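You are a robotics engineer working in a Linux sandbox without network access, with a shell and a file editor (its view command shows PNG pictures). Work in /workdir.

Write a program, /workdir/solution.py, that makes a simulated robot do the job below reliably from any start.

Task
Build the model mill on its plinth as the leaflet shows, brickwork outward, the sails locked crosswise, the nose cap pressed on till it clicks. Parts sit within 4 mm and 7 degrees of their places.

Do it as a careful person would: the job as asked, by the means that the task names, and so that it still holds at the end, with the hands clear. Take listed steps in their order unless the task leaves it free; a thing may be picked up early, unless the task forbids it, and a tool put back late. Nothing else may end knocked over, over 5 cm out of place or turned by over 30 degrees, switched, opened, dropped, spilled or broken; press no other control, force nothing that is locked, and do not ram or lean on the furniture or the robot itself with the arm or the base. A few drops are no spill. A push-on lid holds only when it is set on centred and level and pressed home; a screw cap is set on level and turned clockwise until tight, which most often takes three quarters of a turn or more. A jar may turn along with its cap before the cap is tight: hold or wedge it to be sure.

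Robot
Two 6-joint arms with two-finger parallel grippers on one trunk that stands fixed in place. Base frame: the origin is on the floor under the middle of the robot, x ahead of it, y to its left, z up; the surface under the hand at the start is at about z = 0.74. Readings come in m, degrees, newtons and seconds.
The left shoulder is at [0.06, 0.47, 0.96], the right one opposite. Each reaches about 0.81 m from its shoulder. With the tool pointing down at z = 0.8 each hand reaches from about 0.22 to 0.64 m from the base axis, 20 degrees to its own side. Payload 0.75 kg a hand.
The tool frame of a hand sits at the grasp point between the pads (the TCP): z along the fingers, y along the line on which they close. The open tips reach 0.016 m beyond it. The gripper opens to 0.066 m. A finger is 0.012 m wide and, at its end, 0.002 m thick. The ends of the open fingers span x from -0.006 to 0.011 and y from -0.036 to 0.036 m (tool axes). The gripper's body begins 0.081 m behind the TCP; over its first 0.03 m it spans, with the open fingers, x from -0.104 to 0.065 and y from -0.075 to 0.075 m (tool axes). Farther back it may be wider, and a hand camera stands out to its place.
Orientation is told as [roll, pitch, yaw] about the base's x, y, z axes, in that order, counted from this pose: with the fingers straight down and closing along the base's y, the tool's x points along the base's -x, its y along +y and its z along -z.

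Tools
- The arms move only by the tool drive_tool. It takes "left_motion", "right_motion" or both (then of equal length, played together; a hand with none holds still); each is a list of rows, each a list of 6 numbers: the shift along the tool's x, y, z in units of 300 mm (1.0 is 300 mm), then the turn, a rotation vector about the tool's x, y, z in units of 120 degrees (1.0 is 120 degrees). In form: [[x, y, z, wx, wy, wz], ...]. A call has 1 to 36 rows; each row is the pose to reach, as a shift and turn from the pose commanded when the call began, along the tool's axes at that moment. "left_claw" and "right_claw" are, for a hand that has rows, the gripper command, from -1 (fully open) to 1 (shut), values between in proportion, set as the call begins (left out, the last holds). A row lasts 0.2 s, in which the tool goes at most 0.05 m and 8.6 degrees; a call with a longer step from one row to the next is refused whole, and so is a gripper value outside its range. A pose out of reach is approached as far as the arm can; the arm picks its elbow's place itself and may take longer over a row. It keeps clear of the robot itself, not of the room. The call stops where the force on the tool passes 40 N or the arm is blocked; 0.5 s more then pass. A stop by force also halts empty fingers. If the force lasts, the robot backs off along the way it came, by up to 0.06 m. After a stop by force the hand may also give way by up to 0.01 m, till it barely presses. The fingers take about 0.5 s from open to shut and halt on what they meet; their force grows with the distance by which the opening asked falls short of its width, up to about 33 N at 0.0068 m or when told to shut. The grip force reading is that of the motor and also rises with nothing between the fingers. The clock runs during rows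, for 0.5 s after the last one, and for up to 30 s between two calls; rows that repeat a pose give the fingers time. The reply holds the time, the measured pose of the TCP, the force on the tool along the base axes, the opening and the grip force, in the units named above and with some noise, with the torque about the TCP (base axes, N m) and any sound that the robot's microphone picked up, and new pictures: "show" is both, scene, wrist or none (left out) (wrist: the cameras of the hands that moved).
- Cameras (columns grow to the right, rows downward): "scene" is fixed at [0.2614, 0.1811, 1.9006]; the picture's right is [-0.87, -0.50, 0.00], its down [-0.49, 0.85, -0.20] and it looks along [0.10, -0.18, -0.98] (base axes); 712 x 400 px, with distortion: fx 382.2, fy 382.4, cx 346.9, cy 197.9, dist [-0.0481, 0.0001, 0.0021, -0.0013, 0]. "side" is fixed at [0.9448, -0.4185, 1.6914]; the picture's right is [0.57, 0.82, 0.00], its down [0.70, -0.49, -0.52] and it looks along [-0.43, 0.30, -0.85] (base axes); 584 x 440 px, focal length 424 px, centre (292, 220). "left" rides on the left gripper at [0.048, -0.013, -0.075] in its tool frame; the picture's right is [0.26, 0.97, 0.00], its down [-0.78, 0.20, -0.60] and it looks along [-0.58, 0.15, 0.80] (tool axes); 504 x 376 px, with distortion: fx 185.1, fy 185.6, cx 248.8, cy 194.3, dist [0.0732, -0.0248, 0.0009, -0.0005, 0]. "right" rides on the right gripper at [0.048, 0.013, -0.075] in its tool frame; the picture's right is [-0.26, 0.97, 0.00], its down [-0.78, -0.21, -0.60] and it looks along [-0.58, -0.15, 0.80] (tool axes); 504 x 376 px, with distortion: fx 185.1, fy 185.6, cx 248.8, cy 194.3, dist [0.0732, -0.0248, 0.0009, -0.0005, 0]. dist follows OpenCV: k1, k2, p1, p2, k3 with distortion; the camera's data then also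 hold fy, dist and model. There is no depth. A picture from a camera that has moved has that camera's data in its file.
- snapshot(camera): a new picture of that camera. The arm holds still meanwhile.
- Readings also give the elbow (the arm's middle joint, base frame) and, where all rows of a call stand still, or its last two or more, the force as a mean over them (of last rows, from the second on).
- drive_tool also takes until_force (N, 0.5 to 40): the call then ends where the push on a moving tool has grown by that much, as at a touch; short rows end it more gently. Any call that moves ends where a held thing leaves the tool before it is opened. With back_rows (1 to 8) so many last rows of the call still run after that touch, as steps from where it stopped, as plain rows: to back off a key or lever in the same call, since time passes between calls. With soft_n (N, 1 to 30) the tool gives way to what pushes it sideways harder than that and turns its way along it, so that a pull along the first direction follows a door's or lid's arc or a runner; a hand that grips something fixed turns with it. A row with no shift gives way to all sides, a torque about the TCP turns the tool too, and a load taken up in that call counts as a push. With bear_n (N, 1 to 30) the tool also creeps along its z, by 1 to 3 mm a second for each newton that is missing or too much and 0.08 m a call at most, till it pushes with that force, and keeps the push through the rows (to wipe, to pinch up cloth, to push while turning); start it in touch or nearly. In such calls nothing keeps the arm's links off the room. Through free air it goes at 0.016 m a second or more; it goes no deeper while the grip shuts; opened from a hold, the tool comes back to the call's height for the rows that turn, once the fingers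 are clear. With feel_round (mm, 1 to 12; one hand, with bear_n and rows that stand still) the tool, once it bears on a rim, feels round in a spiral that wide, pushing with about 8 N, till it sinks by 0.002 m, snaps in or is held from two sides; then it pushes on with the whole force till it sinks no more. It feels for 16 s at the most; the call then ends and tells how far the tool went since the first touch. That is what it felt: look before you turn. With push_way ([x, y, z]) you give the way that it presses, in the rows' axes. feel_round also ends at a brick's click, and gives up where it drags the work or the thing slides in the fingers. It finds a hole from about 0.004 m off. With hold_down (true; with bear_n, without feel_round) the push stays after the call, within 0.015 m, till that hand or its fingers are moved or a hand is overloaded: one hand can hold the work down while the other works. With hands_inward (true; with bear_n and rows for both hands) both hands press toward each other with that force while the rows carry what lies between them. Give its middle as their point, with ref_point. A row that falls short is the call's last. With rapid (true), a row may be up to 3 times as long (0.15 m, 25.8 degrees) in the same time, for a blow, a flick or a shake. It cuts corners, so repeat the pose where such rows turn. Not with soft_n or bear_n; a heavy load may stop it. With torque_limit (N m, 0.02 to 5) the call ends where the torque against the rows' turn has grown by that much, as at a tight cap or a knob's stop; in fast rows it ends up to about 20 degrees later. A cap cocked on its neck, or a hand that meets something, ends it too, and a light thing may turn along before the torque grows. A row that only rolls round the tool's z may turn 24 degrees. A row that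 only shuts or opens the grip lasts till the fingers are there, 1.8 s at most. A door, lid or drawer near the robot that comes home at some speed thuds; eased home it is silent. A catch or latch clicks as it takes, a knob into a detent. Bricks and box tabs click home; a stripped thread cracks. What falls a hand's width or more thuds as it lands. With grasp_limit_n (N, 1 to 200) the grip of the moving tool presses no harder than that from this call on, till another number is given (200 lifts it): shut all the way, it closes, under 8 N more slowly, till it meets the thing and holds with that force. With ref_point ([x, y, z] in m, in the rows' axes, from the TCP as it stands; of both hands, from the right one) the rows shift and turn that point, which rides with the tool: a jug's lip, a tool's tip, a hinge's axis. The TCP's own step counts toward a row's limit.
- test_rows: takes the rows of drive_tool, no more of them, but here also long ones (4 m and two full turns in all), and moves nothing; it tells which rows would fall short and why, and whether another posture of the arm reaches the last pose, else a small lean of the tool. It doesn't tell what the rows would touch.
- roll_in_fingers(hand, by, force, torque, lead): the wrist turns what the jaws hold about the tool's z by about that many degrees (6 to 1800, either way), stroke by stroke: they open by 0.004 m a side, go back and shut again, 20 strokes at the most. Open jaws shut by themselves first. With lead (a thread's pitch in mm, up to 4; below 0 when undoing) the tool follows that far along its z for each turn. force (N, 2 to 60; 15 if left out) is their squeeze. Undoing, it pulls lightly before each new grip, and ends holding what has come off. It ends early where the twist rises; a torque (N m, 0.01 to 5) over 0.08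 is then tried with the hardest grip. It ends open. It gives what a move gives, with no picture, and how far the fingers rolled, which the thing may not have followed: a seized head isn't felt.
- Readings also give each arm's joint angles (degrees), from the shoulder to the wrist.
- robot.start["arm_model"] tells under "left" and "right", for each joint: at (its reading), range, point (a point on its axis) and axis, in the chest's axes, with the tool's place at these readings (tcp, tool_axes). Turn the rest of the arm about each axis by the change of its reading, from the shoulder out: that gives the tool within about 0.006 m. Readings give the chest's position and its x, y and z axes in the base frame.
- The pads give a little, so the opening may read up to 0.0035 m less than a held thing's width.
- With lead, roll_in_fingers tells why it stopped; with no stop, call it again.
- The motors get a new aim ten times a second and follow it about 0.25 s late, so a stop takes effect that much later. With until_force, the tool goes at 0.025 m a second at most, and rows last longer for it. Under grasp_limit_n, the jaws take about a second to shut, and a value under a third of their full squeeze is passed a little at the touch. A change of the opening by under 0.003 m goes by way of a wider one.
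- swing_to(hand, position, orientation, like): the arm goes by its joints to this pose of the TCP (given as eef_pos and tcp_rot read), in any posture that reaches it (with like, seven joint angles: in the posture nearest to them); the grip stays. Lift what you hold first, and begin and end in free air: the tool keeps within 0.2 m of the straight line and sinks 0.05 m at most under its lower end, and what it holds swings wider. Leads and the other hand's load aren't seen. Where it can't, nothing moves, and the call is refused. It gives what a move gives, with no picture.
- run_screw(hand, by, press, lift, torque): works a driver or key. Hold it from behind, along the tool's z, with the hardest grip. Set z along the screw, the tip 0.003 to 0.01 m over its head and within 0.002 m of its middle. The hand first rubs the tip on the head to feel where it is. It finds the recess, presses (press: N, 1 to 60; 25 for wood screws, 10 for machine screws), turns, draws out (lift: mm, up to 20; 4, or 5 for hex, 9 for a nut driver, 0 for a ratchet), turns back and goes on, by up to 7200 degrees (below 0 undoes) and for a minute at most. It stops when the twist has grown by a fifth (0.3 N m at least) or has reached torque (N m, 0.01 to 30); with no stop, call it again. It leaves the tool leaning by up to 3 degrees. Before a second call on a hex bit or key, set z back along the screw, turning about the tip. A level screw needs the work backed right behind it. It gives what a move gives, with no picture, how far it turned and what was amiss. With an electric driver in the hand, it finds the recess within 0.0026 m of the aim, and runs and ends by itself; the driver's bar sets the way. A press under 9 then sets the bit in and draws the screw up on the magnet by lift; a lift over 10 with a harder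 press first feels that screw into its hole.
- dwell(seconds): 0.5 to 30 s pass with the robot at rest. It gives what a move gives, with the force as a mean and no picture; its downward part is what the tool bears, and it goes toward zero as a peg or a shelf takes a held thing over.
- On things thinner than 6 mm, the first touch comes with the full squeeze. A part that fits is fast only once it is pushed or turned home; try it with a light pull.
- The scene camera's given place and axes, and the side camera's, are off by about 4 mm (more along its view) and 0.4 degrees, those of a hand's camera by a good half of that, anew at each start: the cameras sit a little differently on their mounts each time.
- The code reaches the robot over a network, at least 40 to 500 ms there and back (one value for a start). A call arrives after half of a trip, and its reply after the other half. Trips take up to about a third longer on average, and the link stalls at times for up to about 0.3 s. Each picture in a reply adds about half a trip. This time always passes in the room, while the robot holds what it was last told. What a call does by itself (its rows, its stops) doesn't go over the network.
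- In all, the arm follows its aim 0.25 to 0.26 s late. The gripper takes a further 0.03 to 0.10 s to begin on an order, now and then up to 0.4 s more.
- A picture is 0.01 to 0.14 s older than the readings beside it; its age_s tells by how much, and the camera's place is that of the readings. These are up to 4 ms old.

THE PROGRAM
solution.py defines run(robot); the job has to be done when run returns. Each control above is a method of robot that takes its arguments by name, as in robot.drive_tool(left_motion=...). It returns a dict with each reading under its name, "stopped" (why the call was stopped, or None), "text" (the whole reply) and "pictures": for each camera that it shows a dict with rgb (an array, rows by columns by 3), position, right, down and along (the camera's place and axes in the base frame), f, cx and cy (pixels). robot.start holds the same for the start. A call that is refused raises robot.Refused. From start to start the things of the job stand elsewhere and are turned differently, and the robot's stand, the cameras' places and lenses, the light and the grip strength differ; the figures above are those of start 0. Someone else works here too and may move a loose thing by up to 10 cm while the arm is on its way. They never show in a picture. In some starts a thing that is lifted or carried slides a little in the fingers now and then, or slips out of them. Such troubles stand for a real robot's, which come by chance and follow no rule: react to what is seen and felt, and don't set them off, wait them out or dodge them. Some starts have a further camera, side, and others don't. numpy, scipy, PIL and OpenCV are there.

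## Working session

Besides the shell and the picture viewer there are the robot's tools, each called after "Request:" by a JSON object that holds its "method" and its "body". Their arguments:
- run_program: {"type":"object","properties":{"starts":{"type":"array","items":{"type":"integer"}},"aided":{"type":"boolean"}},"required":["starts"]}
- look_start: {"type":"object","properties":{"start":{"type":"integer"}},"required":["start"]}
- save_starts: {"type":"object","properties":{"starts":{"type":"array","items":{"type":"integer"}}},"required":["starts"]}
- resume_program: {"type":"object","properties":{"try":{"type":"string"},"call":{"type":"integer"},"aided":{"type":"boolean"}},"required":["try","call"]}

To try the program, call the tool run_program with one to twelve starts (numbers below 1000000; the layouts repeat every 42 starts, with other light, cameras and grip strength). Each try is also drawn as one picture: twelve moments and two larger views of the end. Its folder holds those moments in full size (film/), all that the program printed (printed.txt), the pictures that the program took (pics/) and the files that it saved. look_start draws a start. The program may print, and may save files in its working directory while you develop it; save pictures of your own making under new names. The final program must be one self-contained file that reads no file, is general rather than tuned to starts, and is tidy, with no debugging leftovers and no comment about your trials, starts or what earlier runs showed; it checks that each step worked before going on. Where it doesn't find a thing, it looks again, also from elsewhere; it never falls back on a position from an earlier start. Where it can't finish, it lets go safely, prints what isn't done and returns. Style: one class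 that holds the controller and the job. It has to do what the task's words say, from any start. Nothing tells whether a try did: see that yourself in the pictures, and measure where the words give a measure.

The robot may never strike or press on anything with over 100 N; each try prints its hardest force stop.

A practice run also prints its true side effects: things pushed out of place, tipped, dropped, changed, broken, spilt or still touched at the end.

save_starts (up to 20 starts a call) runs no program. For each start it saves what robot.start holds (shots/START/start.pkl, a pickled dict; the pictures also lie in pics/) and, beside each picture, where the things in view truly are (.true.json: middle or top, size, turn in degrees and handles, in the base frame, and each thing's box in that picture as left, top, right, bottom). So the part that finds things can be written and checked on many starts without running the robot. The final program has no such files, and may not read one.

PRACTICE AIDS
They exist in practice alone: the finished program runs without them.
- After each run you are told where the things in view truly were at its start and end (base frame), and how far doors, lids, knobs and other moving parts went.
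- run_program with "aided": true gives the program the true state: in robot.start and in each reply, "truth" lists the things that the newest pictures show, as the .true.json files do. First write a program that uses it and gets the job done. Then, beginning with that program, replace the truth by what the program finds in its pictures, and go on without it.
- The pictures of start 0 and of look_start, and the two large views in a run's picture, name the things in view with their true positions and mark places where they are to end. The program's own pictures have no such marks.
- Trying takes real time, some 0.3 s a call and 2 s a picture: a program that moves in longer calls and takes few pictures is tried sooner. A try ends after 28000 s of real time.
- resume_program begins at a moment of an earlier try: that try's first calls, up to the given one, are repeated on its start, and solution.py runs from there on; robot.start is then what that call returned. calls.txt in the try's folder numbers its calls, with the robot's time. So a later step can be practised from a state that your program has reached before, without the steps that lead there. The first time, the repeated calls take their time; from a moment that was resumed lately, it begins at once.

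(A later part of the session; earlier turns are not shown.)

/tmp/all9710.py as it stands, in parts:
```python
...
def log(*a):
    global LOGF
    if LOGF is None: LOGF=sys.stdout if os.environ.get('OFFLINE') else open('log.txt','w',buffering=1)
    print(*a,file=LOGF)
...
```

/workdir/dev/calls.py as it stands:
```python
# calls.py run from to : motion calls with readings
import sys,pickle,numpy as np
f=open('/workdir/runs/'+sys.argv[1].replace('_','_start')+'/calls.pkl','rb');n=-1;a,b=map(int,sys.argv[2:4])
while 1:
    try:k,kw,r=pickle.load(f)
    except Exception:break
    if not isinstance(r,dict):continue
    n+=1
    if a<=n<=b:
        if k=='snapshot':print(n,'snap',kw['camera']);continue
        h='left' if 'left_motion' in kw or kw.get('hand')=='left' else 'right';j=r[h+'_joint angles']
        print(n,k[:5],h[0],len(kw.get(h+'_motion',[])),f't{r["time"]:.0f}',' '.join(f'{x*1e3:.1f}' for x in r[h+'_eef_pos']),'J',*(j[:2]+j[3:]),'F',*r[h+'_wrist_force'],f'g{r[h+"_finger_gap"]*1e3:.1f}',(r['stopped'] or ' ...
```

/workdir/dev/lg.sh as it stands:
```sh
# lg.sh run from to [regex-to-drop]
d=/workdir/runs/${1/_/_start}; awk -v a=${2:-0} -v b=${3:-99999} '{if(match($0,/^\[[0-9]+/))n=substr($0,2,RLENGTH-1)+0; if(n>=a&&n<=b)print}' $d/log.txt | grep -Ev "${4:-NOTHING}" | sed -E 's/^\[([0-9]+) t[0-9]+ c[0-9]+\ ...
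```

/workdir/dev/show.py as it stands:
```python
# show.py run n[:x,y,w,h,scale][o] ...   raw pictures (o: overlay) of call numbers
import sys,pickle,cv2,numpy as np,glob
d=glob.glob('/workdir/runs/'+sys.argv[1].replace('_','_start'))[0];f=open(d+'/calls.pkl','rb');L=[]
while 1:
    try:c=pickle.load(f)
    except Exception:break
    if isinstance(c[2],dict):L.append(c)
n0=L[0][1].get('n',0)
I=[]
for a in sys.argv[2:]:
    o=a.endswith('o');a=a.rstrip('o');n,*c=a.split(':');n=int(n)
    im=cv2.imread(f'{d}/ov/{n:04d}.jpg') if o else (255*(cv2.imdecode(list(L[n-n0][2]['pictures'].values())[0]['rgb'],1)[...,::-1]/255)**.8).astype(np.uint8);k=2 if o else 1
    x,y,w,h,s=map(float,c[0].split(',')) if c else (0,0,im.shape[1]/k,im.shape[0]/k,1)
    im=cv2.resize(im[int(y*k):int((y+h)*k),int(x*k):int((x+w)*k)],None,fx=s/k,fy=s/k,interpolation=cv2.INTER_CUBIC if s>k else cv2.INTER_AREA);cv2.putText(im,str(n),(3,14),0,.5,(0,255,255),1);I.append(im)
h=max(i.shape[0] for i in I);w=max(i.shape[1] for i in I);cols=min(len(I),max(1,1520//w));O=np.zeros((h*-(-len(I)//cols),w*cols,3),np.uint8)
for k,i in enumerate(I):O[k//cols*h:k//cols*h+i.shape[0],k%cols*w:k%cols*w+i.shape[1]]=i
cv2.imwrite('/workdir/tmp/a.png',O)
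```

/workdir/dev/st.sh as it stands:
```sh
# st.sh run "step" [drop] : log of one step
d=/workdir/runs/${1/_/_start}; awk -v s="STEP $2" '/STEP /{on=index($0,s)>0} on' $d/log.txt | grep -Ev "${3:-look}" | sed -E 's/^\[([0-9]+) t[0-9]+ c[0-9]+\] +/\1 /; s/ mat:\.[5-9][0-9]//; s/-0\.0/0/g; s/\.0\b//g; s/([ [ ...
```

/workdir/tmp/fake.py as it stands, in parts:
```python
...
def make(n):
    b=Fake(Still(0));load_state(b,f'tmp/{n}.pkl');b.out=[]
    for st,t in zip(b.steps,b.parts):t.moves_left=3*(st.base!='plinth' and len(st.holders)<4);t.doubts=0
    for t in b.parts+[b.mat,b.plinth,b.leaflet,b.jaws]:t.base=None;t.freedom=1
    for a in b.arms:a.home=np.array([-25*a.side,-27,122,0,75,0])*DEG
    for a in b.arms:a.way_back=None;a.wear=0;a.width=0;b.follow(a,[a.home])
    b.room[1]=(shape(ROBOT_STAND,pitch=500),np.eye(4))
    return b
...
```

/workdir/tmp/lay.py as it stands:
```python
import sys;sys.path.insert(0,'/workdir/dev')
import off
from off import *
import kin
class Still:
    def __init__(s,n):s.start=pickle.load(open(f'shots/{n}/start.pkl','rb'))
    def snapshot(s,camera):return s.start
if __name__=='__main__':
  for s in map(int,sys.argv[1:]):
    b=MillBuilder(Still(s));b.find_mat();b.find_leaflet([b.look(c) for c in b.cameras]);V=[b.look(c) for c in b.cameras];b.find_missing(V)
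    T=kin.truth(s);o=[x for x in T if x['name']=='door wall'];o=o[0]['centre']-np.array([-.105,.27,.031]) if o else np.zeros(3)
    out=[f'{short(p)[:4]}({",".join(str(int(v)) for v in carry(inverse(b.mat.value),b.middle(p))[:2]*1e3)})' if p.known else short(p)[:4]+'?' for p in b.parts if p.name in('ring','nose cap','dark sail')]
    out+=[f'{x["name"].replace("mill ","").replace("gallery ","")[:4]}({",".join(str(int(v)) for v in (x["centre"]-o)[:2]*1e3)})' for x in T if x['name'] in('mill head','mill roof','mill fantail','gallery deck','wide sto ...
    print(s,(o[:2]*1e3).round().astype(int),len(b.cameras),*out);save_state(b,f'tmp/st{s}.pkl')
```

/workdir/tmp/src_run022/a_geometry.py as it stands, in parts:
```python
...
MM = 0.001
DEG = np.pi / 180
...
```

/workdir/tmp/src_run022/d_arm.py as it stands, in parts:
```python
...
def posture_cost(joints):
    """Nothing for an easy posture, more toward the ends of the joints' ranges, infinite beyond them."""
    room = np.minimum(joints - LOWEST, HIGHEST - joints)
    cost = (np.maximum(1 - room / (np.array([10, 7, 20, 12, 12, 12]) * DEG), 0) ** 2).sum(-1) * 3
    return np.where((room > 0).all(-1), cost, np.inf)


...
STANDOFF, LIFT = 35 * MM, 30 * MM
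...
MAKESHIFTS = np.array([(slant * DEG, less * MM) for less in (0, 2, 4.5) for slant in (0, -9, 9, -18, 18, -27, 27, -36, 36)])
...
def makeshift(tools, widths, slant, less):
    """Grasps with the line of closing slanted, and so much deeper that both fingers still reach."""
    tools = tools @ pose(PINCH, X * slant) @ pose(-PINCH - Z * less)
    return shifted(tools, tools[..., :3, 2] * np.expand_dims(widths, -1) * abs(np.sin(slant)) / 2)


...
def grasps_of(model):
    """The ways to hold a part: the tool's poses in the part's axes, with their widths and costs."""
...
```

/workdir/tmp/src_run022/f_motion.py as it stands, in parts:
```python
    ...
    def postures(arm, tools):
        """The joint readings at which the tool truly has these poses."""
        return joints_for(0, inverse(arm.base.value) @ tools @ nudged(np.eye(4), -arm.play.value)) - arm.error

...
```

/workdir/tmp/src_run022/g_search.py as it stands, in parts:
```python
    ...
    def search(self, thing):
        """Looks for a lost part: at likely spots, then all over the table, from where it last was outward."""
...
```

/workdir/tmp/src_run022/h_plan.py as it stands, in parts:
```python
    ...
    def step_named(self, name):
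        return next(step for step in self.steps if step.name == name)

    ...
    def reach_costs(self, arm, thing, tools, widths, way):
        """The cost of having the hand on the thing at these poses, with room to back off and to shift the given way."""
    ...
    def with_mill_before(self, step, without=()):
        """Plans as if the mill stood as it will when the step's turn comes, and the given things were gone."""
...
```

View /workdir/tmp/a.png

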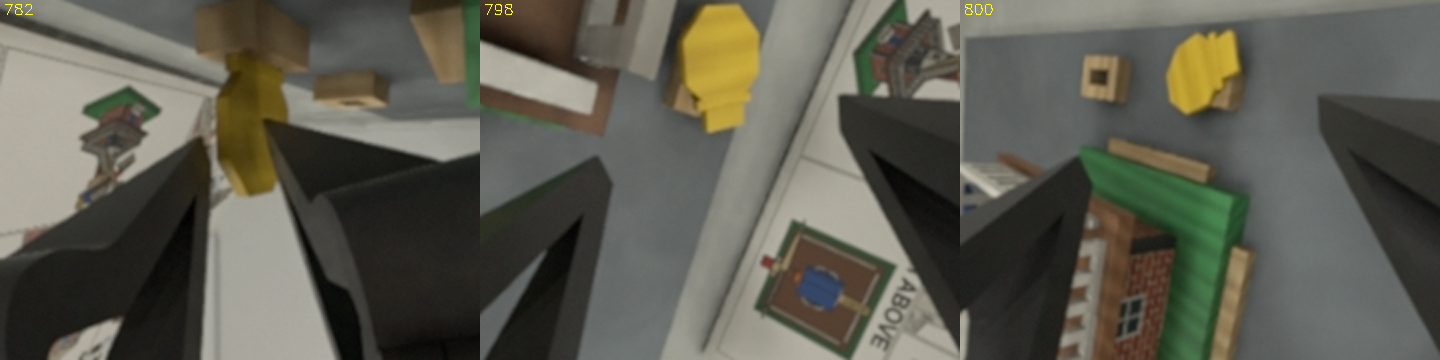

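```bash
cd /workdir; for s in 88 89 92 93 99 100 101 104 107 110 113 117; do f=$(ls runs/022_start$s/state*.pkl | head -1); cp $f tmp/sv$s.pkl; done; cat tmp/fk.sh; cat tmp/fake.py; cat dev/off.py; sed -n 1,60p src/d_arm.py
```

```text
cd /workdir; A=("$@"); H=$(( (${#A[@]}+1)/2 ))
(timeout 570 python3 tmp/fake.py ${A[@]:0:$H} > tmp/o1 2>&1 & timeout 570 python3 tmp/fake.py ${A[@]:$H} > tmp/o2 2>&1; wait); cat tmp/o1 tmp/o2
import sys;sys.path.insert(0,'/workdir/dev');sys.path.insert(0,'/workdir/tmp')
import off
from off import *
from lay import Still
Still.Refused=type('R',(Exception,),{})
class Fake(MillBuilder):
    out=None
    def report(s,*a):pass
    def say(s,*a):pass
    def follow(s,arm,P,*k):
        if not np.isfinite(P).all():raise Trouble('reach')
        s.note_pose(arm,joint_frames(arm.shoulder,np.array(P[-1]))[-1]);return {'text':'click'}
    def set_gap(s,arm,g,**k): arm.gap=g if g>arm.width else arm.width-MM
    def regain_aim(s,a):pass
    def snapshot(s,c):return Record(pose=s.where(c),scores={})
    def study(s,v,*f,**k):v.scores={t:.9 for t in f};return v
    def study_again(s,*a):pass
    def judge(s,t,g,*a):s.j=getattr(s,'j',0)+1e-7;return .9+s.j,g
    def identify(s,*a):return 0,None
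    def press_home(s,w):s.glide(w.arm,s.seating(w,0));s.out+=[f'nowatch {short(w.step)}']*(len(w.cameras)<2)
    def squeeze(s,*a):s.clicked=True
    def brace(s,a):
        try:super().brace(a)
        finally:c=s.brace_costs;s.out.append(f'BRACE{a.name[0]} {c[0,:144].min():.1f} {c[:,:144].min():.1f} {c[:,144:].min():.1f}')
    def recover(s,t):s.out.append('!'+str(t).replace('the ','')+'<'+'/'.join(f.name for f in traceback.extract_tb(t.__traceback__)[3:])+'>'*('way' in str(t)) if 'way' in str(t) else '!'+str(t)[:8]);sys.stdout=None;super().recover(t);sys.stdout=sys.__stdout__
    def search(s,t):raise Trouble('lost')
    def take(s,arm,t,g):
        if not t.holder and (s.plan_cost[0]>6 or abs(g[2])>.2):s.out.append(f'{short(t)}:{arm.name[0]}{s.plan_cost[0]:.0f}'+(f'sk{g[2]/DEG:.0f}' if g[2] else '')+f'w{g[1]*1e3:.0f}')
        super().take(arm,t,g)
    def change_grasp(s,t,f,tk):s.out.append('PASS' if tk else 'LAY');super().change_grasp(t,f,tk)
    def park(s,t):s.out.append('PARK');super().park(t)
def make(n):
    b=Fake(Still(0));load_state(b,f'tmp/{n}.pkl');b.out=[]
    for st,t in zip(b.steps,b.parts):t.moves_left=3*(st.base!='plinth' and len(st.holders)<4);t.doubts=0
    for t in b.parts+[b.mat,b.plinth,b.leaflet,b.jaws]:t.base=None;t.freedom=1
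    for a in b.arms:a.home=np.array([-25*a.side,-27,122,0,75,0])*DEG
    for a in b.arms:a.way_back=None;a.wear=0;a.width=0;b.follow(a,[a.home])
    b.room[1]=(shape(ROBOT_STAND,pitch=500),np.eye(4))
    return b
if __name__=='__main__':
  for n in sys.argv[1:]:
    b=make(n);t0=time.time()
    for st in b.steps:
        if st is b.steps[-1]:o=b.out;b.out=[];save_state(b,f'tmp/cap_{n}.pkl');b.out=o
        C=[t for t in b.loose_parts(st) if t.known]
        if not C or not b.attempt(lambda:b.add(st),2):
            t=b.arms[0].load or b.arms[1].load
            if t:b.hand_to(t,None);t.known=False
            if not t or t.model is not st.model:t=b.loose_parts(st)[0]
            b.put(t,b.seat(st),spread(0,0));b.built[st.name]=t;b.out+=['FAIL '+short(st)]*bool(C)
    print(n,b.mat.value[:2,3],' '.join(b.out),f'{time.time()-t0:.0f}s',flush=True)
import os,sys
os.environ['OFFLINE']='1';os.environ['OMP_NUM_THREADS']='1';os.environ['OPENBLAS_NUM_THREADS']='1'
sys.path.insert(0,'/workdir');import mk
_fn=f'/tmp/all{os.getpid()}.py';_s=mk.source()+open('/workdir/dev/harness.py').read();open(_fn,'w').write(_s);exec(compile(_s,_fn,'exec'))
def use(n): exec(compile(open(f'/workdir/dev/{n}.py').read(),f'/workdir/dev/{n}.py','exec'),globals());return globals()
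def free_survey(cls,d,upto=999):
    b=cls(Replay(d));R=b.robot;done=set();b.views=[]
    while R.i+1<len(R.L) and R.n<upto:
        k,kw,r=R.L[R.i+1]
        if k!='snapshot':b.note(getattr(R,k)());continue
        c=[c for c in b.cameras+[a.camera for a in b.arms] if c.name==kw['camera']][0]
        if c.holder and c not in done:done.add(c);b.calibrate_camera(c.holder)
        elif not b.mat.known:b.find_mat();b.find_leaflet([b.look(c) for c in b.cameras])
        else:b.views.append(b.look(c))
    return b
def _hook(t,e,tb):
    for f in traceback.extract_tb(tb)[-4:]:print(' ',f.name,f.lineno,f.line[:150])
    print(t.__name__,e)
sys.excepthook=_hook
# ---------------------------------------------------------------- arms

LINKS = np.array([[0, 0, 0], [0, 0, 0], [0.05955, 0, 0.3], [0, 0, 0.3], [0, 0, 0], [0, 0, 0.1998]])
JOINT_AXES = (2, 1, 1, 2, 1, 2)
LOWEST, HIGHEST = np.array([[-150, -29, 22, -166, 17, -166], [150, 70.3, 168, 166, 120, 166]]) * DEG
FARTHEST_AIM = np.array([174, 69.8, 176, 174, 125, 174]) * DEG
PINCH = np.array([3.5, 0, 13]) * MM
POINTING_DOWN = np.diag([-1.0, 1.0, -1.0])
WIDEST, EMPTY_GAP, FULL_SQUEEZE = 66 * MM, 0.7 * MM, 200
DROOP = np.array([0, 0.165, 0.184, 0.7, 0.35, 4]) * DEG  # for each N m of the arm's own weight
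GIVE = np.array([1.1, 0.18, 0.2, 0.65, 1.2, 4]) * DEG  # for each N m of a push
JOINT_ERRORS = np.array([0.7, 0.5, 0.6, 3, 1.6, 2.8]) * DEG  # how far the readings may be off
PLAY = spread(0.35, 0.08)
EFFORT = np.array([0.3, 0.3, 0.2, 0.25, 0.25, 0.25])
# Balls along the arm: shares of the shoulder's, elbow's and wrist's places, and radius.
LIMBS = np.array([[0, k / 5, 1 - k / 5, 0.05] for k in (1, 2, 3, 4)] + [[0, 1, 0, 0.07], [0.3, 0.7, 0, 0.06]])


def joint_frames(shoulder, joints):
    """The frames after each joint, the last being the tool's; joints may hold many postures."""
    frame, frames = pose(shoulder), []
    for link, axis, angle in zip(LINKS, JOINT_AXES, np.moveaxis(joints, -1, 0)):
        a, b = (axis + 1) % 3, (axis + 2) % 3
        step = np.tile(pose(link), np.shape(angle) + (1, 1))
        step[..., a, a] = step[..., b, b] = np.cos(angle)
        step[..., b, a], step[..., a, b] = np.sin(angle), -np.sin(angle)
        frame = frame @ step
        frames.append(frame)
    return frames


def joints_for(shoulder, tools):
    """Joint angles for tool poses, elbow up; not a number where they are out of reach."""
    upper, lower, bend = np.linalg.norm(LINKS[2]), LINKS[3, 2], np.arctan2(LINKS[2, 0], LINKS[2, 2])
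    x, y, z = np.moveaxis(tools[..., :3, 3] - LINKS[5, 2] * tools[..., :3, 2] - shoulder, -1, 0)
    reach, slope = np.sqrt(x * x + y * y + z * z), np.arctan2(np.hypot(x, y), z)
    reach = reach - np.clip(reach - upper - lower + 1e-6, 0, 2 * MM)
    with np.errstate(invalid="ignore"):
        first = slope - np.arccos((upper ** 2 + reach ** 2 - lower ** 2) / (2 * upper * reach)) - bend
        second = slope + np.arccos((lower ** 2 + reach ** 2 - upper ** 2) / (2 * lower * reach))
    outward = unit(np.stack([x, y, 0 * z], -1))
    forearm = frames_of(0 * outward, np.cross(Z, outward), outward * np.sin(second)[..., None] + Z * np.cos(second)[..., None])
    wrist = np.swapaxes(forearm[..., :3, :3], -1, -2) @ tools[..., :3, :3]
    return np.stack([np.arctan2(y, x), first, second - first, np.arctan2(wrist[..., 1, 2], wrist[..., 0, 2]),
                     np.arccos(np.clip(wrist[..., 2, 2], -1, 1)), np.arctan2(wrist[..., 2, 1], -wrist[..., 2, 0])], -1)


def posture_cost(joints):
    """Nothing for an easy posture, more toward the ends of the joints' ranges, infinite beyond them."""
    room = np.minimum(joints - LOWEST, HIGHEST - joints)
    cost = (np.maximum(1 - room / (np.array([10, 7, 20, 12, 12, 12]) * DEG), 0) ** 2).sum(-1) * 3
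    return np.where((room > 0).all(-1), cost, np.inf)


def tool_rates(frames):
    """The tool's twist, in its own axes, for a turn of each joint."""
    back = inverse(frames[-1])
    return np.stack([adjoint(back @ frame)[:, 3 + axis] for frame, axis in zip(frames, JOINT_AXES)], 1)
```

```bash
cd /workdir; cat > tmp/fan2.py <<'EOF'
import sys;sys.path.insert(0,'/workdir/tmp')
from fake import *
for n in sys.argv[1:]:
    b=make(n);st=b.step_named('fantail');t=b.parts[b.steps.index(st)];G=grasps_of(t.model);L=t.model.likenesses
    print(n,b.mat.value[:2,3])
    for when in (b.steps[0],st):
      with b.with_mill_before(when,b.parts[:b.steps.index(st)] if when is st else ()):
        o=[]
        for arm in b.arms:
          for wide in (0,1):
            R=[]
            for how,ex in zip(MAKESHIFTS,G.extras):
                w=np.isfinite(ex)&((G.widths>.01)==wide)
                if not w.any():continue
                T=t.value@makeshift(L[:,None]@G.tools,G.widths,*how)[:,w]
                c=b.reach_costs(arm,t,T,G.widths[w],Z*LIFT);tot=c+ex[w]+G.costs[w];i=np.unravel_index(tot.argmin(),tot.shape)
                if np.isfinite(tot[i]):R.append((tot[i],how[0]/DEG,how[1]/MM,c[i],float(posture_cost(b.postures(arm,T[i]))),np.degrees(np.arcsin(-T[i][2,2]))))
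            for r in sorted(R)[:2]:o.append(f'{arm.name[0]}{"FE"[wide]} {r[0]:.1f}(s{r[1]:.0f} l{r[2]:.0f} r{r[3]:.1f} p{r[4]:.1f} a{r[5]:.0f})')
        print('  ','late ' if when is st else 'early',' '.join(o))
EOF
python3 tmp/fan2.py sv110 sv104 sv113 sv0 sv49 sv117 sv56 sv88 sv63 sv99 sv45 sv48
```

```text
sv110 [ 0.5255 -0.0148]
   early rF 7.9(s27 l0 r3.0 p2.5 a39) rF 8.9(s-27 l0 r4.0 p2.1 a39) rE 12.3(s-27 l2 r5.3 p3.3 a39) rE 22.4(s-27 l4 r4.1 p2.5 a39)
   late  rF 10.2(s27 l0 r4.8 p2.3 a27) rF 11.3(s27 l2 r4.0 p1.9 a27)
sv104 [0.5124 0.0016]
   early rF 5.8(s27 l0 r0.8 p0.3 a40) rF 6.7(s-27 l0 r0.8 p0.5 a46) rE 8.7(s27 l0 r4.4 p2.7 a46) rE 10.0(s27 l2 r3.0 p2.1 a46)
   late  rF 8.5(s27 l0 r3.1 p0.4 a27) rF 9.9(s27 l2 r2.6 p0.3 a27)
sv113 [ 0.5201 -0.0141]
   early rF 6.0(s27 l0 r1.1 p0.3 a39) rF 6.4(s-27 l0 r0.5 p0.1 a45) rE 8.2(s-27 l0 r3.9 p2.3 a45) rE 9.6(s-27 l2 r2.6 p1.7 a45)
   late  rF 6.3(s18 l0 r3.5 p3.1 a36) rF 8.1(s27 l0 r2.7 p0.3 a27)
sv0 [ 0.528  -0.0034]
   early rF 6.5(s27 l0 r1.6 p1.2 a39) rF 7.7(s-27 l0 r2.8 p1.1 a39) rE 13.6(s-36 l0 r6.5 p3.8 a35) rE 16.0(s-36 l2 r6.1 p3.4 a35)
   late  rF 9.3(s27 l0 r3.9 p1.6 a27) rF 10.5(s27 l2 r3.2 p1.2 a27)
sv49 [ 0.5306 -0.0208]
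   early rF 6.3(s27 l0 r1.3 p0.5 a39) rF 6.5(s-27 l0 r0.6 p0.3 a45) rE 7.8(s27 l0 r3.6 p2.0 a45) rE 9.2(s-27 l0 r5.0 p3.0 a45)
   late  rF 8.4(s27 l0 r3.0 p0.5 a27) rF 8.6(s18 l2 r3.4 p3.0 a36)
sv117 [0.5233 0.0985]
   early lF 8.6(s-27 l0 r2.7 p1.7 a45) lF 8.9(s27 l0 r2.5 p2.1 a45)
   late  
sv56 [0.5168 0.0899]
   early lF 7.0(s27 l0 r0.5 p0.1 a45) lF 7.3(s-27 l0 r1.4 p0.0 a45) lE 41.0(s-18 l2 r36.1 p1.3 a49) lE 43.2(s-18 l0 r41.0 p1.8 a49)
   late  
sv88 [0.4679 0.097 ]
   early lF 1.3(s-9 l0 r0.3 p0.0 a52) lF 1.8(s9 l0 r0.7 p0.0 a52) lE 1.9(s9 l0 r1.0 p0.0 a59) lE 2.2(s-18 l0 r0.1 p0.0 a62) rF 10.0(s-27 l0 r5.1 p3.2 a39) rF 10.8(s27 l2 r3.5 p3.1 a39)
   late  rF 11.1(s27 l0 r5.7 p3.4 a26) rF 12.2(s27 l2 r4.9 p3.0 a26)
sv63 [0.4686 0.089 ]
   early lF 1.3(s-9 l0 r0.3 p0.0 a44) lF 2.1(s9 l0 r1.0 p0.0 a52) lE 2.0(s9 l0 r1.0 p0.0 a59) lE 2.2(s-18 l0 r0.1 p0.0 a62) rF 8.7(s27 l0 r3.8 p3.3 a39) rF 9.5(s-27 l0 r4.6 p2.8 a39)
   late  rF 10.9(s27 l0 r5.5 p3.1 a20) rF 12.1(s27 l2 r4.8 p2.6 a20)
sv99 [ 0.4713 -0.0038]
   early lF 11.3(s27 l0 r5.1 p2.6 a39) lF 11.5(s27 l2 r4.4 p2.0 a39) rF 1.7(s9 l0 r0.5 p0.2 a45) rF 1.7(s-9 l0 r0.7 p0.3 a45) rE 2.6(s18 l0 r0.5 p0.0 a56) rE 2.9(s-18 l0 r0.7 p0.0 a56)
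   late  rF 1.7(s9 l0 r0.5 p0.2 a45) rF 1.7(s-9 l0 r0.7 p0.3 a45) rE 24.8(s27 l4 r6.5 p5.2 a60) rE 59.6(s-36 l4 r38.4 p2.8 a52)
sv45 [0.474  0.0502]
   early lF 3.9(s-18 l0 r0.9 p0.6 a42) lF 5.2(s18 l0 r2.1 p1.9 a49) lE 23.0(s27 l4 r4.7 p2.8 a50) lE 38.2(s-18 l0 r36.0 p1.8 a49) rF 3.4(s-18 l0 r0.8 p0.5 a43) rF 3.6(s18 l0 r0.9 p0.7 a43) rE 7.3(s27 l0 r3.1 p1.0 a45) rE 7.6(s-27 l0 r3.4 p1.3 a45)
   late  rF 3.6(s18 l0 r0.9 p0.4 a36) rF 3.8(s-18 l0 r1.2 p0.5 a43)
sv48 [0.4894 0.0386]
   early lF 3.4(s-18 l0 r0.4 p0.1 a42) lF 3.8(s18 l0 r0.7 p0.5 a49) lE 9.6(s27 l0 r5.3 p2.2 a50) lE 10.6(s27 l2 r3.6 p1.6 a50) rF 3.3(s-18 l0 r0.6 p0.4 a42) rF 3.4(s18 l0 r0.7 p0.5 a42) rE 7.5(s-27 l0 r3.3 p1.1 a45) rE 7.5(s27 l0 r3.3 p0.9 a45)
   late  rF 3.4(s18 l0 r0.7 p0.2 a36) rF 3.6(s-18 l0 r1.0 p0.4 a42)
```

```bash
cd /workdir; bash dev/st.sh 022_113 "doorstep" 'look|STEP|cannot be|no room' | head -30; python3 dev/calls.py 022_113 538 547 | grep drive; echo; bash dev/st.sh 022_113 "right window" 'look|STEP|lined' | head -24; bash dev/st.sh 022_89 "right window" 'look|STEP|lined' | head -22
```

```text
501 inspect doorstep .79 [.2 -.1 -.2 -.2 -.6 -1] at [-91.6 116.1 12.6] up [0 0 1]
501 take right doorstep cost 1.7 w 32 slant -9 at [6.2 -.4 4.9] dir [.5 -.2 -.9]
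512 took gap 31.6 31.6 [.3 .2 -.1 3.7 -.4 -1.4]
512 change lay [80.7 -230.1 10.5] up [-.7 0 .7]
525 inspect doorstep .82 [-.2 .2 -.7 .1 1.3 .1] at [79.9 -230.8 12] up [-.7 0 .7]
525 take right doorstep cost 1.2 w 32 slant 0 at [5 0 7] dir [.5 0 -.9]
537 took gap 31.2 31.2 [.5 .2 -.2 -.1 -.7 .1]
537 fit doorstep right [56.6 56.7 56.3 -31.1 52.4 -112]
546 TROUBLE the right arm does not reach that far <follow
550 END 4 left window wall 242
538 drive r 24 t917 502.4 -51.6 867.7 J 49.3 44.0 63.3 -22.7 53.9 -78.8 F -6.6 -8.6 0.0 g31.2 
539 drive r 12 t920 466.9 2.6 810.7 J 56.8 54.3 56.0 -30.1 55.0 -113.5 F -2.7 -4.8 -0.6 g31.2 
540 drive l 1 t921 288.6 364.7 1031.0 J 24.8 -26.7 121.9 -0.1 74.8 -85.9 F 1.5 1.5 0.7 g66.2 
541 drive l 18 t926 501.4 114.6 824.3 J 19.9 52.9 79.7 83.4 68.2 -86.2 F 1.8 0.0 -0.8 g66.2 
544 drive r 3 t928 469.0 1.5 802.4 J 56.8 55.1 56.2 -31.3 54.1 -112.3 F -4.9 -7.7 0.7 g31.2 
547 drive r 7 t931 467.7 3.3 810.5 J 56.8 54.3 56.1 -30.2 54.6 -113.6 F 1.1 1.9 -0.8 g31.2 

145 take left back window wall cost 6.1 w 6 slant 0 at [-21 0 41] dir [.9 0 -.5]
159 drawn 0 [ .65  .39 13.78]
161 took gap 4.6 4.6 [-.4 -.1 .2 .1 -.2 0]
161 fit right window wall left [-62 66.7 44.8 65.1 55.9 83.7]
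175 saw [.7 -.4 46.9 -.6 -.3 .1] v0 [1.1 -.7 46.9] base [0 .5 -.1 .2 0 -.1]
183 saw [-.9 1 41.3 -.8 .3 0] v.8 [-.3 .9 41.8] base [.2 .6 -.2 .2 .1 .2]
189 saw [.3 -.4 12.8 -.4 0 .1] v1 [.5 -.3 12.7] base [.1 .4 -.4 .3 0 .3]
199 saw [.1 .2 9 -.2 .1 -.1] v1 [-.4 .6 9.1] base [-.1 .1 -.1 .1 0 0]
201 saw [.5 -.4 9.2 -.3 0 0] v0 [.8 -.2 9.1] base [.2 -.1 -.3 .2 0 .1]
209 saw [-.1 .3 9.5 -.4 0 .1] v1 [-.4 1 9.9] base [-.3 .5 -.1 .1 0 .2]
211 saw [.3 -.4 9.2 -.4 -.2 .2] v0 [.3 .6 9.4] base [-.2 .7 -.2 .2 .1 .3]
218 saw [0 .2 12.5 -.4 -.1 0] v1 [-.2 .1 12.1] base [-.3 .6 -.3 .3 0 0]
224 saw [.3 -.5 9.8 0 0 -.1] v1 [.9 -.3 9.7] base [.2 -.1 -.2 .1 0 .1]
226 saw [.4 -1.5 9.5 -.6 -.2 -.3] v0 [1.3 -1.2 9.3] base [.4 .2 -.3 .3 0 .2]
232 saw [.3 -.4 10.4 -.2 -.5 -.5] v1 [.3 -.2 10.6] base [-.1 .2 -.1 .3 .1 0]
234 saw [.4 -1 10.6 -.4 -.6 -.6] v0 [.4 -.6 10.5] base [-.1 .2 -.3 .3 .1 0]
243 saw [-.2 .2 10.4 -.1 -.1 -.7] v1 [-.1 .9 10.9] base [-.2 .4 0 .1 0 .1]
245 saw [.6 -1.6 10.8 -.6 -.7 -.7] v0 [1.4 -1.1 10.3] base [.5 .3 -.3 .3 0 .2]
254 saw [.3 .8 11.3 0 -.1 -.5] v1 [.4 .8 12.2] base [-.1 .3 0 .1 0 0]
262 saw [.5 0 11.4 -.4 -.6 -2] v1 [.6 -.1 11.3] base [.3 .3 -.1 .2 .1 .1]
268 saw [.3 -.2 12.1 -.1 -.3 3.5] v1 [.1 -.2 11.7] base [.2 .1 -.2 .3 0 .1]
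268 TROUBLE the right window wall does not go in <pass_gate
269 fit right window wall left [-61.9 66.6 45 65.3 55.5 83.2]
279 saw [1.8 -1.3 47.3 -.2 -.7 .1] v0 [1.3 -1.5 47.2] base [-.2 -.3 .1 -.2 -.1 -.2]
106 take left right window wall cost 2.7 w 6 slant 0 at [0 0 41] dir [.7 0 -.7]
117 drawn 0 [ 1.4  -.71 16.81]
119 took gap 4.9 4.9 [-.9 .1 .2 .6 -.1 -.4]
119 fit right window wall left [-64.8 56.5 56.1 47.7 57.8 -90.9]
132 saw [-.2 -.5 43.5 -.9 -.2 -.2] v0 [.3 -.7 43.6] base [0 .5 .1 .3 .1 0]
138 saw [-.2 -.8 11.3 -.1 -.2 -.1] v1 [0 -.7 11.3] base [.3 .1 -.1 0 .1 0]
144 saw [.3 -2 11.1 -.7 -.3 -.1] v1 [.8 -1.8 11.2] base [.2 .1 0 0 .1 .2]
152 saw [.2 -2.9 11.4 -1.4 -.2 .1] v1 [.9 -2.3 13] base [.2 0 -.3 .1 0 .2]
159 saw [.3 -1.8 11.2 -.6 -.1 -1.2] v1 [.4 -1.5 11.4] base [.3 .1 -.1 .2 .2 0]
166 saw [0 -.5 11.6 .1 -.2 -1.2] v1 [-.5 -.8 11.4] base [-.1 -.2 -.1 0 .2 -.4]
172 saw [0 -1.8 11.2 -.2 -.3 -1.9] v1 [.2 -1.5 11.2] base [-.2 0 -.1 0 .1 -.2]
178 saw [-.1 .3 11.2 -.2 -.3 -.3] v1 [0 .5 11.4] base [-.3 .4 0 0 .1 -.3]
184 saw [.1 .4 11 -.2 -.4 -.7] v1 [.4 .5 10.9] base [-.3 .4 -.1 .1 .1 -.4]
190 saw [0 -.3 11.5 -.4 -.4 .4] v1 [.3 -.3 11.3] base [-.3 .3 -.2 0 .1 -.3]
197 saw [0 -1.2 11.4 -.3 0 -.5] v1 [.3 -1.4 11.5] base [-.2 0 -.2 .1 .1 -.3]
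197 TROUBLE the right window wall does not go in <pass_gate
198 fit right window wall left [-65.1 54.7 60.6 52.1 53.7 -92.4]
208 saw [-.1 -2.4 48.3 -.5 .4 -.6] v0 [.6 -2.3 48.9] base [0 -.3 .1 -.1 -.2 -.2]
215 saw [.5 2.3 41.4 .1 .1 -.4] v.8 [.8 2.2 41.5] base [.1 -.2 .2 0 -.3 -.2]
224 saw [1 -.2 11.6 -.1 -.3 -.2] v1 [1.1 -.5 11.5] base [.1 -.5 .2 0 -.2 -.2]
233 saw [1 -2.7 11.4 -.7 -.2 -.6] v1 [1 -2.6 11.5] base [.1 -.5 .3 0 -.3 -.2]
238 saw [1 -2.1 10.4 -1 -.7 -3.5] v1 [1.2 -1.7 11.6] base [.1 -.5 .1 -.1 -.2 -.2]
```

```bash
cd /workdir; bash dev/lg.sh 022_113 537 547 | head; bash dev/lg.sh 022_113 322 336 | head -20;  bash dev/lg.sh 022_92 172 186 | head -20; cat tmp/rp.py; python3 dev/show.py 022_113 542:130,90,240,180,1.5o 543:130,90,240,180,1.5o 545:130,90,240,180,1.5o 546:130,90,240,180,1.5o
```

```text
537 look r door:.81
537 took gap 31.2 31.2 [.5 .2 -.2 -.1 -.7 .1]
537 fit doorstep right [56.6 56.7 56.3 -31.1 52.4 -112]
542 look l plin:.65 door:.39
543 look r plin:.78 door:.88
545 look r plin:.77 door:.74
546 look l plin:.64 door:.60
546 TROUBLE the right arm does not reach that far add/fit/fit/pass_gate/line_up/settle/glide/follow
547 STEP doorstep
547 TROUBLE the doorstep cannot be seated as it is held add/fetch
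323 look r plin:.78 doorwall:.75
324 look l plin:.86 doorwall:.85
326 look l plin:.86 doorwall:.87
327 look r plin:.77 doorwall:.74
328 lined [-.4 .2 49.7 0 .1 0]
330 look r plin:.80 doorwall:.75
331 look l plin:.86 doorwall:.85
331 saw [3.4 .5 46.4 -.1 -7.2 -.1] v0 [-2.7 .4 41.7] base [-.2 .3 -.3 0 .1 0]
333 look l plin:.84 doorwall:.86
334 look r plin:.79 doorwall:.79
334 TROUBLE the left arm does not reach that far add/fit/fit/pass_gate/line_up/settle/glide/follow
335 STEP door wall
335 change pass [-108.1 -47 142.6] up [.4 0 .9]
172 look r plin:.82 doorwall:.81
173 look l plin:.80 doorwall:.70
175 look l leftwall:.39 plin:.82 doorwall:.72
176 look r plin:.83 doorwall:.82
176 lined [-.3 .4 50.8 .2 0 .1]
178 look r leftwall:.39 plin:.84 doorwall:.82
179 look l leftwall:.36 plin:.79 doorwall:.74
179 saw [6.4 1.1 47.1 .2 -6.6 -.2] v0 [2.1 1.1 46.7] base [0 -.2 .1 .3 -.1 0]
182 look l plin:.81 doorwall:.74
183 look r leftwall:.40 plin:.83 doorwall:.82
183 TROUBLE the left arm does not reach that far add/fit/fit/pass_gate/line_up/settle/glide/follow
184 STEP door wall
184 change pass [-118.9 -56.6 161.7] up [.9 -.5 -.1]
import sys;sys.path.insert(0,'/workdir/dev')
from off import *
G=use('devcls');Dev=G['Dev'];vec=G['vec']
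d='/workdir/runs/'+sys.argv[1].replace('_','_start');n=int(sys.argv[2]);end=int(sys.argv[3])
class D(Dev):
    def study(s,v,*f,**k):
        if s.robot.n>end:sys.exit()
        return MillBuilder.study(s,v,*f,**k)
    def track(s,v,th,*a,**k):
        fit=super().track(v,th,*a,**k)
        h=s.built['head']
        if th in(h,t):
            tip=carry(h.value,SHAFT_TIP);hub=carry(s.where(t),Z*t.model.low[2])
            R=h.value[:3,:3]@(adjoint(inverse(pose(SHAFT_TIP)))@s.rates(h))[:3]-s.where(t)[:3,:3]@(adjoint(inverse(pose(Z*t.model.low[2])))@s.rates(t))[:3]
            print(s.robot.n,v.camera.name[0],th.name[:4],f'{fit.score:.2f} len {fit.length:.0f} slack {fit.slack[0]*1e3:.0f}','tip',vec(tip*1e3),'hub',vec(hub*1e3),'d',vec((hub-tip)*1e3),'sd',vec(np.sqrt(np.diag(R@s.covariance@R.T))*1e3),'ray',vec(unit(tip-v.pose[:3,3])))
        return fit
b=D(Replay(d));b.robot=Replay(d,n);load_state(b,d+f'/state{n:04d}.pkl')
t=b.arms[0].load or b.arms[1].load
os.chdir('/tmp');b.fit([s for s in b.steps if s.name not in b.built][0],t)
```

View /workdir/tmp/a.png

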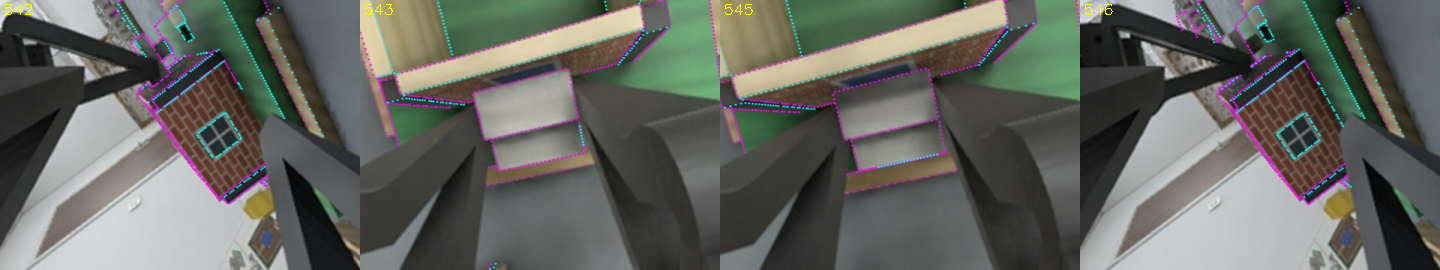

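```bash
cd /workdir; sed -n '/^def edge_candidates/,$p' src/c_pictures.py | head -5; grep -n "^def " src/c_pictures.py; sed -n '/^def align/,/^def paint/p' src/c_pictures.py
```

```text
9:def camera_pose(picture):
13:def view_of(picture, mat_colour):
21:def project(view, points):
35:def in_picture(view, pixels, border=3):
39:def sample(image, pixels, method=cv2.INTER_LINEAR):
45:def tint_of(view, colours):
55:def in_sight(view, points, blockers):
71:def visible_edges(view, model, frame, blockers=(), most=200):
94:def edge_rates(view, edges, frame):
103:def find_edges(view, edges, reach, tint=None):
122:def edge_distances(view):
139:def look_up(view, maps, pixels, *layer):
144:def edge_support(view, edges, pixels, tolerance, tint=None):
154:def rough_move(model, sights, edges, covariance, blur, random):
170:def align(model, sights, covariance, random):
207:def paint_match(model, sights):
def align(model, sights, covariance, random):
    """Lays a model on its pictures. A sight is (view, the pose expected in the camera's axes, what may hide it).
    Gives the model's move, what the pictures tell about it, and the share of its edges that they bear out."""
    def edges_after(move, most):
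        return [visible_edges(view, model, frame @ move, blockers, most) for view, frame, blockers in sights]

    fit = Record(move=np.eye(4), information=np.zeros((6, 6)), score=0.0, length=0.0)
    edges = edges_after(fit.move, 220)
    if sum(len(seen.points) for seen in edges) < 10:
        return fit
    rates = np.vstack([edge_rates(view, seen, frame) for (view, frame, _), seen in zip(sights, edges)])
    blur = np.sqrt(np.mean(np.sum(rates @ covariance * rates, 1)))
    widths = (1.6, 1.0, 0.7, 0.7)
    if blur > 1.5:
        fit.move = rough_move(model, sights, edges_after(fit.move, 130), covariance * 1.5, blur, random)
        widths = (3.0, 2.2, 2.0) + widths
    prior = np.linalg.inv(covariance)
    for width in widths:
        if blur > 1.5 and width in (3.0, 1.6):
            edges = edges_after(fit.move, 220)
        information, pull, borne, total = np.zeros((6, 6)), np.zeros(6), 0.0, 1e-9
        for (view, frame, _), seen in zip(sights, edges):
            if len(seen.points):
                seen.pixels = project(view, carry(frame @ fit.move, seen.points))
                offsets, quality = find_edges(view, seen, int(2 * width + 2), tint_of(view, model.colours))
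                shares = quality * np.exp(-0.5 * (offsets / width) ** 2)
                borne, total = borne + shares.max(1) ** 0.7 @ seen.weight, total + seen.weight.sum()
                shares *= (seen.weight * min(1, 30 / len(shares)) / (shares.sum(1) + 0.15) / 0.6 ** 2)[:, None]
                rates = edge_rates(view, seen, frame @ fit.move)
                information += rates.T * shares.sum(1) @ rates
                pull += rates.T @ np.sum(shares * offsets, 1)
        step = np.linalg.solve(prior + information, pull - prior @ twist_between(np.eye(4), fit.move))
        fit = Record(move=nudged(fit.move, step), information=information, score=borne / total,
                     length=sum(seen.length for seen in edges))
    return fit


def paint_match(model, sights):
```

```bash
cd /workdir; python3 dev/show.py 022_113 542:190,50,120,100,4 542:190,50,120,100,4o 546:190,50,120,100,4o; sed -n '/^def tint_of/,/^def in_sight/p;/^def find_edges/,/^def edge_distances/p' src/c_pictures.py
```

```text
def tint_of(view, colours):
    """How well (0 to 1) each pixel matches one of the named colours."""
    for name in set(colours) - set(view.tints):
        logs = np.log((np.arange(256)[:, None] + 8) / (view.mat_colour + 8)).astype(np.float32)
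        tones = cv2.transform(cv2.LUT(view.rgb, logs[None]), TONES / SOFTNESS[:, None])
        low, high = np.array(COLOURS[name], np.float32).T / SOFTNESS
        view.tints[name] = np.uint8(255 * np.exp(np.square(tones - np.clip(tones, low, high)) @ np.full(3, -0.5, np.float32)))
    return np.maximum.reduce([view.tints[name] for name in colours]) if colours else None


def in_sight(view, points, blockers):
def find_edges(view, edges, reach, tint=None):
    """The three best steps in colour along each edge point's normal: offsets (pixels) and qualities."""
    offsets = np.arange(-2 * reach - 3, 2 * reach + 4) / 2
    across = edges.pixels[:, None] + offsets[:, None] * edges.normals[:, None]
    along = edges.normals[:, None, ::-1] * [1, -1]
    profile = np.mean([sample(view.rgb, across + along * side, cv2.INTER_CUBIC) for side in (-1, 0, 1)], 0) @ CONTRAST.T
    steps = np.linalg.norm(profile[:, 3:] + profile[:, 2:-1] - profile[:, 1:-2] - profile[:, :-3], axis=2) / 2
    before, here, after = steps[:, :-2], steps[:, 1:-1], steps[:, 2:]
    peak = (here > before) & (here >= after) & (here > 1.6)
    where = offsets[2:-3] + 0.25 + 0.25 * (before - after) / np.minimum(before - 2 * here + after, -1e-6) * peak
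    strength = here / (profile[:, 2:-3, 0] + 25)
    quality = peak * strength ** 2 / (strength ** 2 + np.where(edges.crease, 0.035, 0.06)[:, None] ** 2)
    if tint is not None:
        inside = sample(tint, edges.pixels[:, None] + (where[..., None] - 1.6) * edges.normals[:, None])
        quality = quality * np.where((edges.outline | edges.crease)[:, None], 0.12 + 0.88 * inside / 255, 1)
    best = np.argsort(-quality * np.exp(-0.5 * (where / reach) ** 2), axis=1)[:, :3]
    return np.take_along_axis(where, best, 1), np.take_along_axis(quality, best, 1)


def edge_distances(view):
```

View /workdir/tmp/a.png

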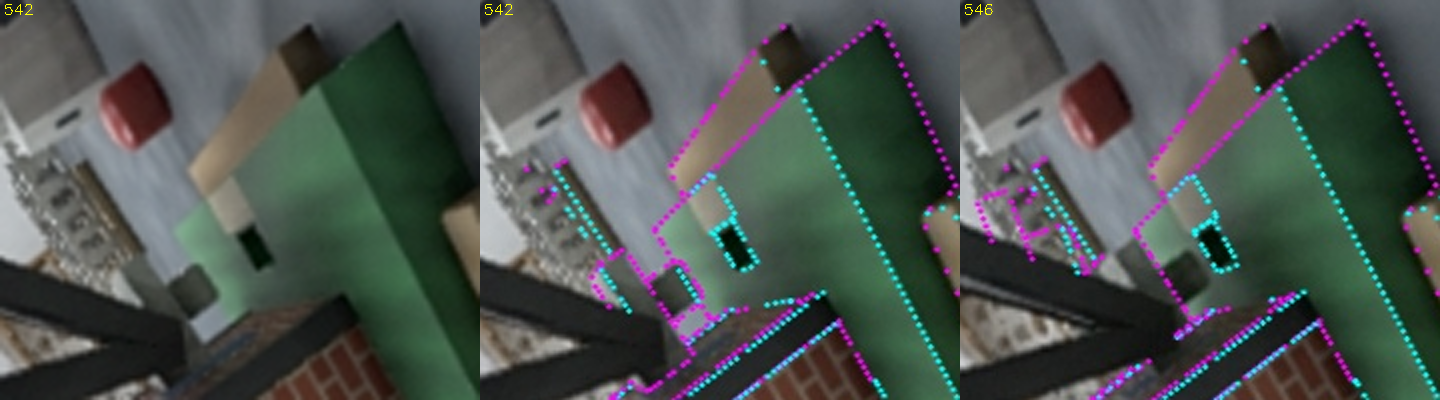

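```bash
cd /workdir; cat > dev/stat.py <<'EOF'
import sys,re,glob,collections
T=collections.OrderedDict();D=sorted(glob.glob(f'/workdir/runs/{sys.argv[1]}_start*'),key=lambda d:int(d.split('start')[1]))
for d in D:
    st=None;row={}
    for l in open(d+'/log.txt'):
        m=re.search(r'STEP (.*)',l)
        if m:st=m.group(1);row.setdefault(st,['',0,0])
        if not st:continue
        m=re.search(r'\]  fit .* (left|right) \[',l)
        if m:row[st][0]+=m.group(1)[0]
        row[st][1]+='lined' in l
        if 'change pass' in l:row[st][0]+='P'
        if 'change lay' in l:row[st][0]+='L'
    for k,v in row.items():T.setdefault(k,{})[d]=f'{v[0][:6]}{v[1]}'
print(' '*12,*[f'{d.split("start")[1]:>7}' for d in D])
for k,v in T.items():print(f'{k[:12]:12}',*[f'{v.get(d,""):>7}' for d in D])
EOF
python3 dev/stat.py 022; python3 dev/calls.py 022_113 194 212 | grep drive; python3 dev/show.py 022_113 201:130,70,260,200,2.8o 194:130,70,260,200,2.8o
```

```text
                  88      89      92      93      99     100     101     104     107     110     113     117
back window      Ll2      l2      l3      l2      l2      l2      l2    LPr3      l2    LPr2    LPr2    LLl2
right window      l3    ll17      l3    ll14      l7    ll15      l3      l2    ll13      l3    ll15      l3
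door wall         l3      l3   lPPl3      l2      l4      l2    ll16    PPl2      l3      l3   lPPl8      l2
left window       l6      l3      l2      l2      l3      l2      l5      l2      l3      l4      l4      l3
doorstep         Ll1      l1     Ll1      l1      l1     Ll1     Lr1      l1      l1     Lr1     Lr0     Ll1
deck              l1      l1      l1      l1      l1      l1      l1    PPl1      l1      l1              l1
back railing     Pl1      r1      r1      r1      r1      r1      r1     Pl1      r1     Pl1             Pl1
left railing     Pl1      r1      r1      r1      r3      r1      r1     Pl1      r3     Pl1             Pl1
right railin      r2      r1      r1    rr12      r1      r1      r1      r3      r1      r1              r1
front railin      r1      r1      r1      r1      r1      r1      r1      r1      r1      r1              r1
wide storey       l1      l1      l1      l2      l1      l1      l1      l1      l2      l1              l1
medium store      l1      r1      r1      r1      r1      r1      r1      r1      r1      r1              l1
narrow store      l1      l1      l1      l1      l1      l1      l1      r1      l1      r1              l1
head             Pl1      r1      r3      r2      r1      r1      r1      r1      r1      r2           PPPl1
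fantail           l1      r7      r3      r1      r1      r1      r1      r2      r1       0              l1
roof              l1      l1      l1      l1     Pr1      l1      l1      l1      l1                      l1
ring              l2      l1      l1      r1      l1     ll2      l1      l1      l1                      l1
dark sail         r1      r3      r1      r1      r1      r1      r1      r1      r1                      r1
light sail        r2      r2      r4      r4      r2      r2    rrr7      r3      r2                      r2
nose cap          l1      l1      l1      l1      r1      r1      l1      r1      l1                      r1
194 drive l 3 t340 502.1 -41.2 825.2 J 61.9 64.5 45.9 -64.8 55.5 -84.0 F 1.7 -3.9 -1.1 g4.6 
195 drive l 3 t341 501.9 -40.8 824.6 J 61.9 64.6 45.9 -64.7 55.6 -84.2 F 3.7 -8.0 -2.4 g4.6 
196 drive l 3 t342 501.5 -39.0 822.8 J 61.9 64.6 46.2 -64.7 55.8 -83.8 F 3.0 -4.0 -1.6 g4.6 
197 drive l 3 t344 501.6 -39.0 822.5 J 61.9 64.6 46.2 -64.6 55.8 -84.1 F -1.9 3.9 -1.0 g4.6 
198 drive l 32 t350 501.5 -39.2 817.5 J 61.8 65.1 46.2 -65.0 55.4 -83.4 F -3.7 8.4 -0.4 g4.6 
200 drive l 5 t352 502.4 -40.1 817.3 J 61.9 65.8 45.0 -65.0 56.0 -83.7 F 1.7 -7.6 2.1 g4.6 
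202 drive l 3 t354 501.8 -40.8 825.4 J 62.0 65.1 44.6 -64.1 56.6 -84.6 F 0.8 -3.1 -1.2 g4.6 
205 drive l 3 t356 501.4 -38.3 819.8 J 62.0 65.4 45.4 -65.0 56.5 -84.1 F 5.7 -12.0 -2.8 g4.6 
206 drive l 3 t358 500.9 -38.5 822.0 J 62.0 65.3 45.0 -64.5 57.0 -84.7 F -2.4 6.7 -0.4 g4.6 
207 drive l 3 t359 501.3 -40.1 823.4 J 62.0 65.3 44.5 -63.9 56.8 -85.0 F -3.8 7.7 -0.7 g4.6 
208 drive l 32 t366 501.1 -38.7 817.9 J 62.0 65.3 45.9 -65.3 56.0 -83.1 F 5.9 -9.9 -0.2 g4.6 
210 drive l 5 t368 501.6 -39.3 817.4 J 62.0 65.9 44.7 -65.1 56.6 -83.5 F -5.1 10.2 1.4 g4.6 
212 drive l 3 t370 501.5 -40.5 825.6 J 62.0 64.5 46.0 -64.9 55.8 -84.2 F 5.3 -8.9 -2.2 g4.6 [ WARN:0@0.048] global loadsave.cpp:275 findDecoder imread_('/workdir/runs/022_start113/ov/0194.jpg'): can't open/read file: check file path/integrity
Traceback (most recent call last):
  File "/workdir/dev/show.py", line 14, in <module>
    im=cv2.resize(im[int(y*k):int((y+h)*k),int(x*k):int((x+w)*k)],None,fx=s/k,fy=s/k,interpolation=cv2.INTER_CUBIC if s>k else cv2.INTER_AREA);cv2.putText(im,str(n),(3,14),0,.5,(0,255,255),1);I.append(im)
                  ~~^^^^^^^^^^^^^^^^^^^^^^^^^^^^^^^^^^^^^^^^^^^^^
TypeError: 'NoneType' object is not subscriptable
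```

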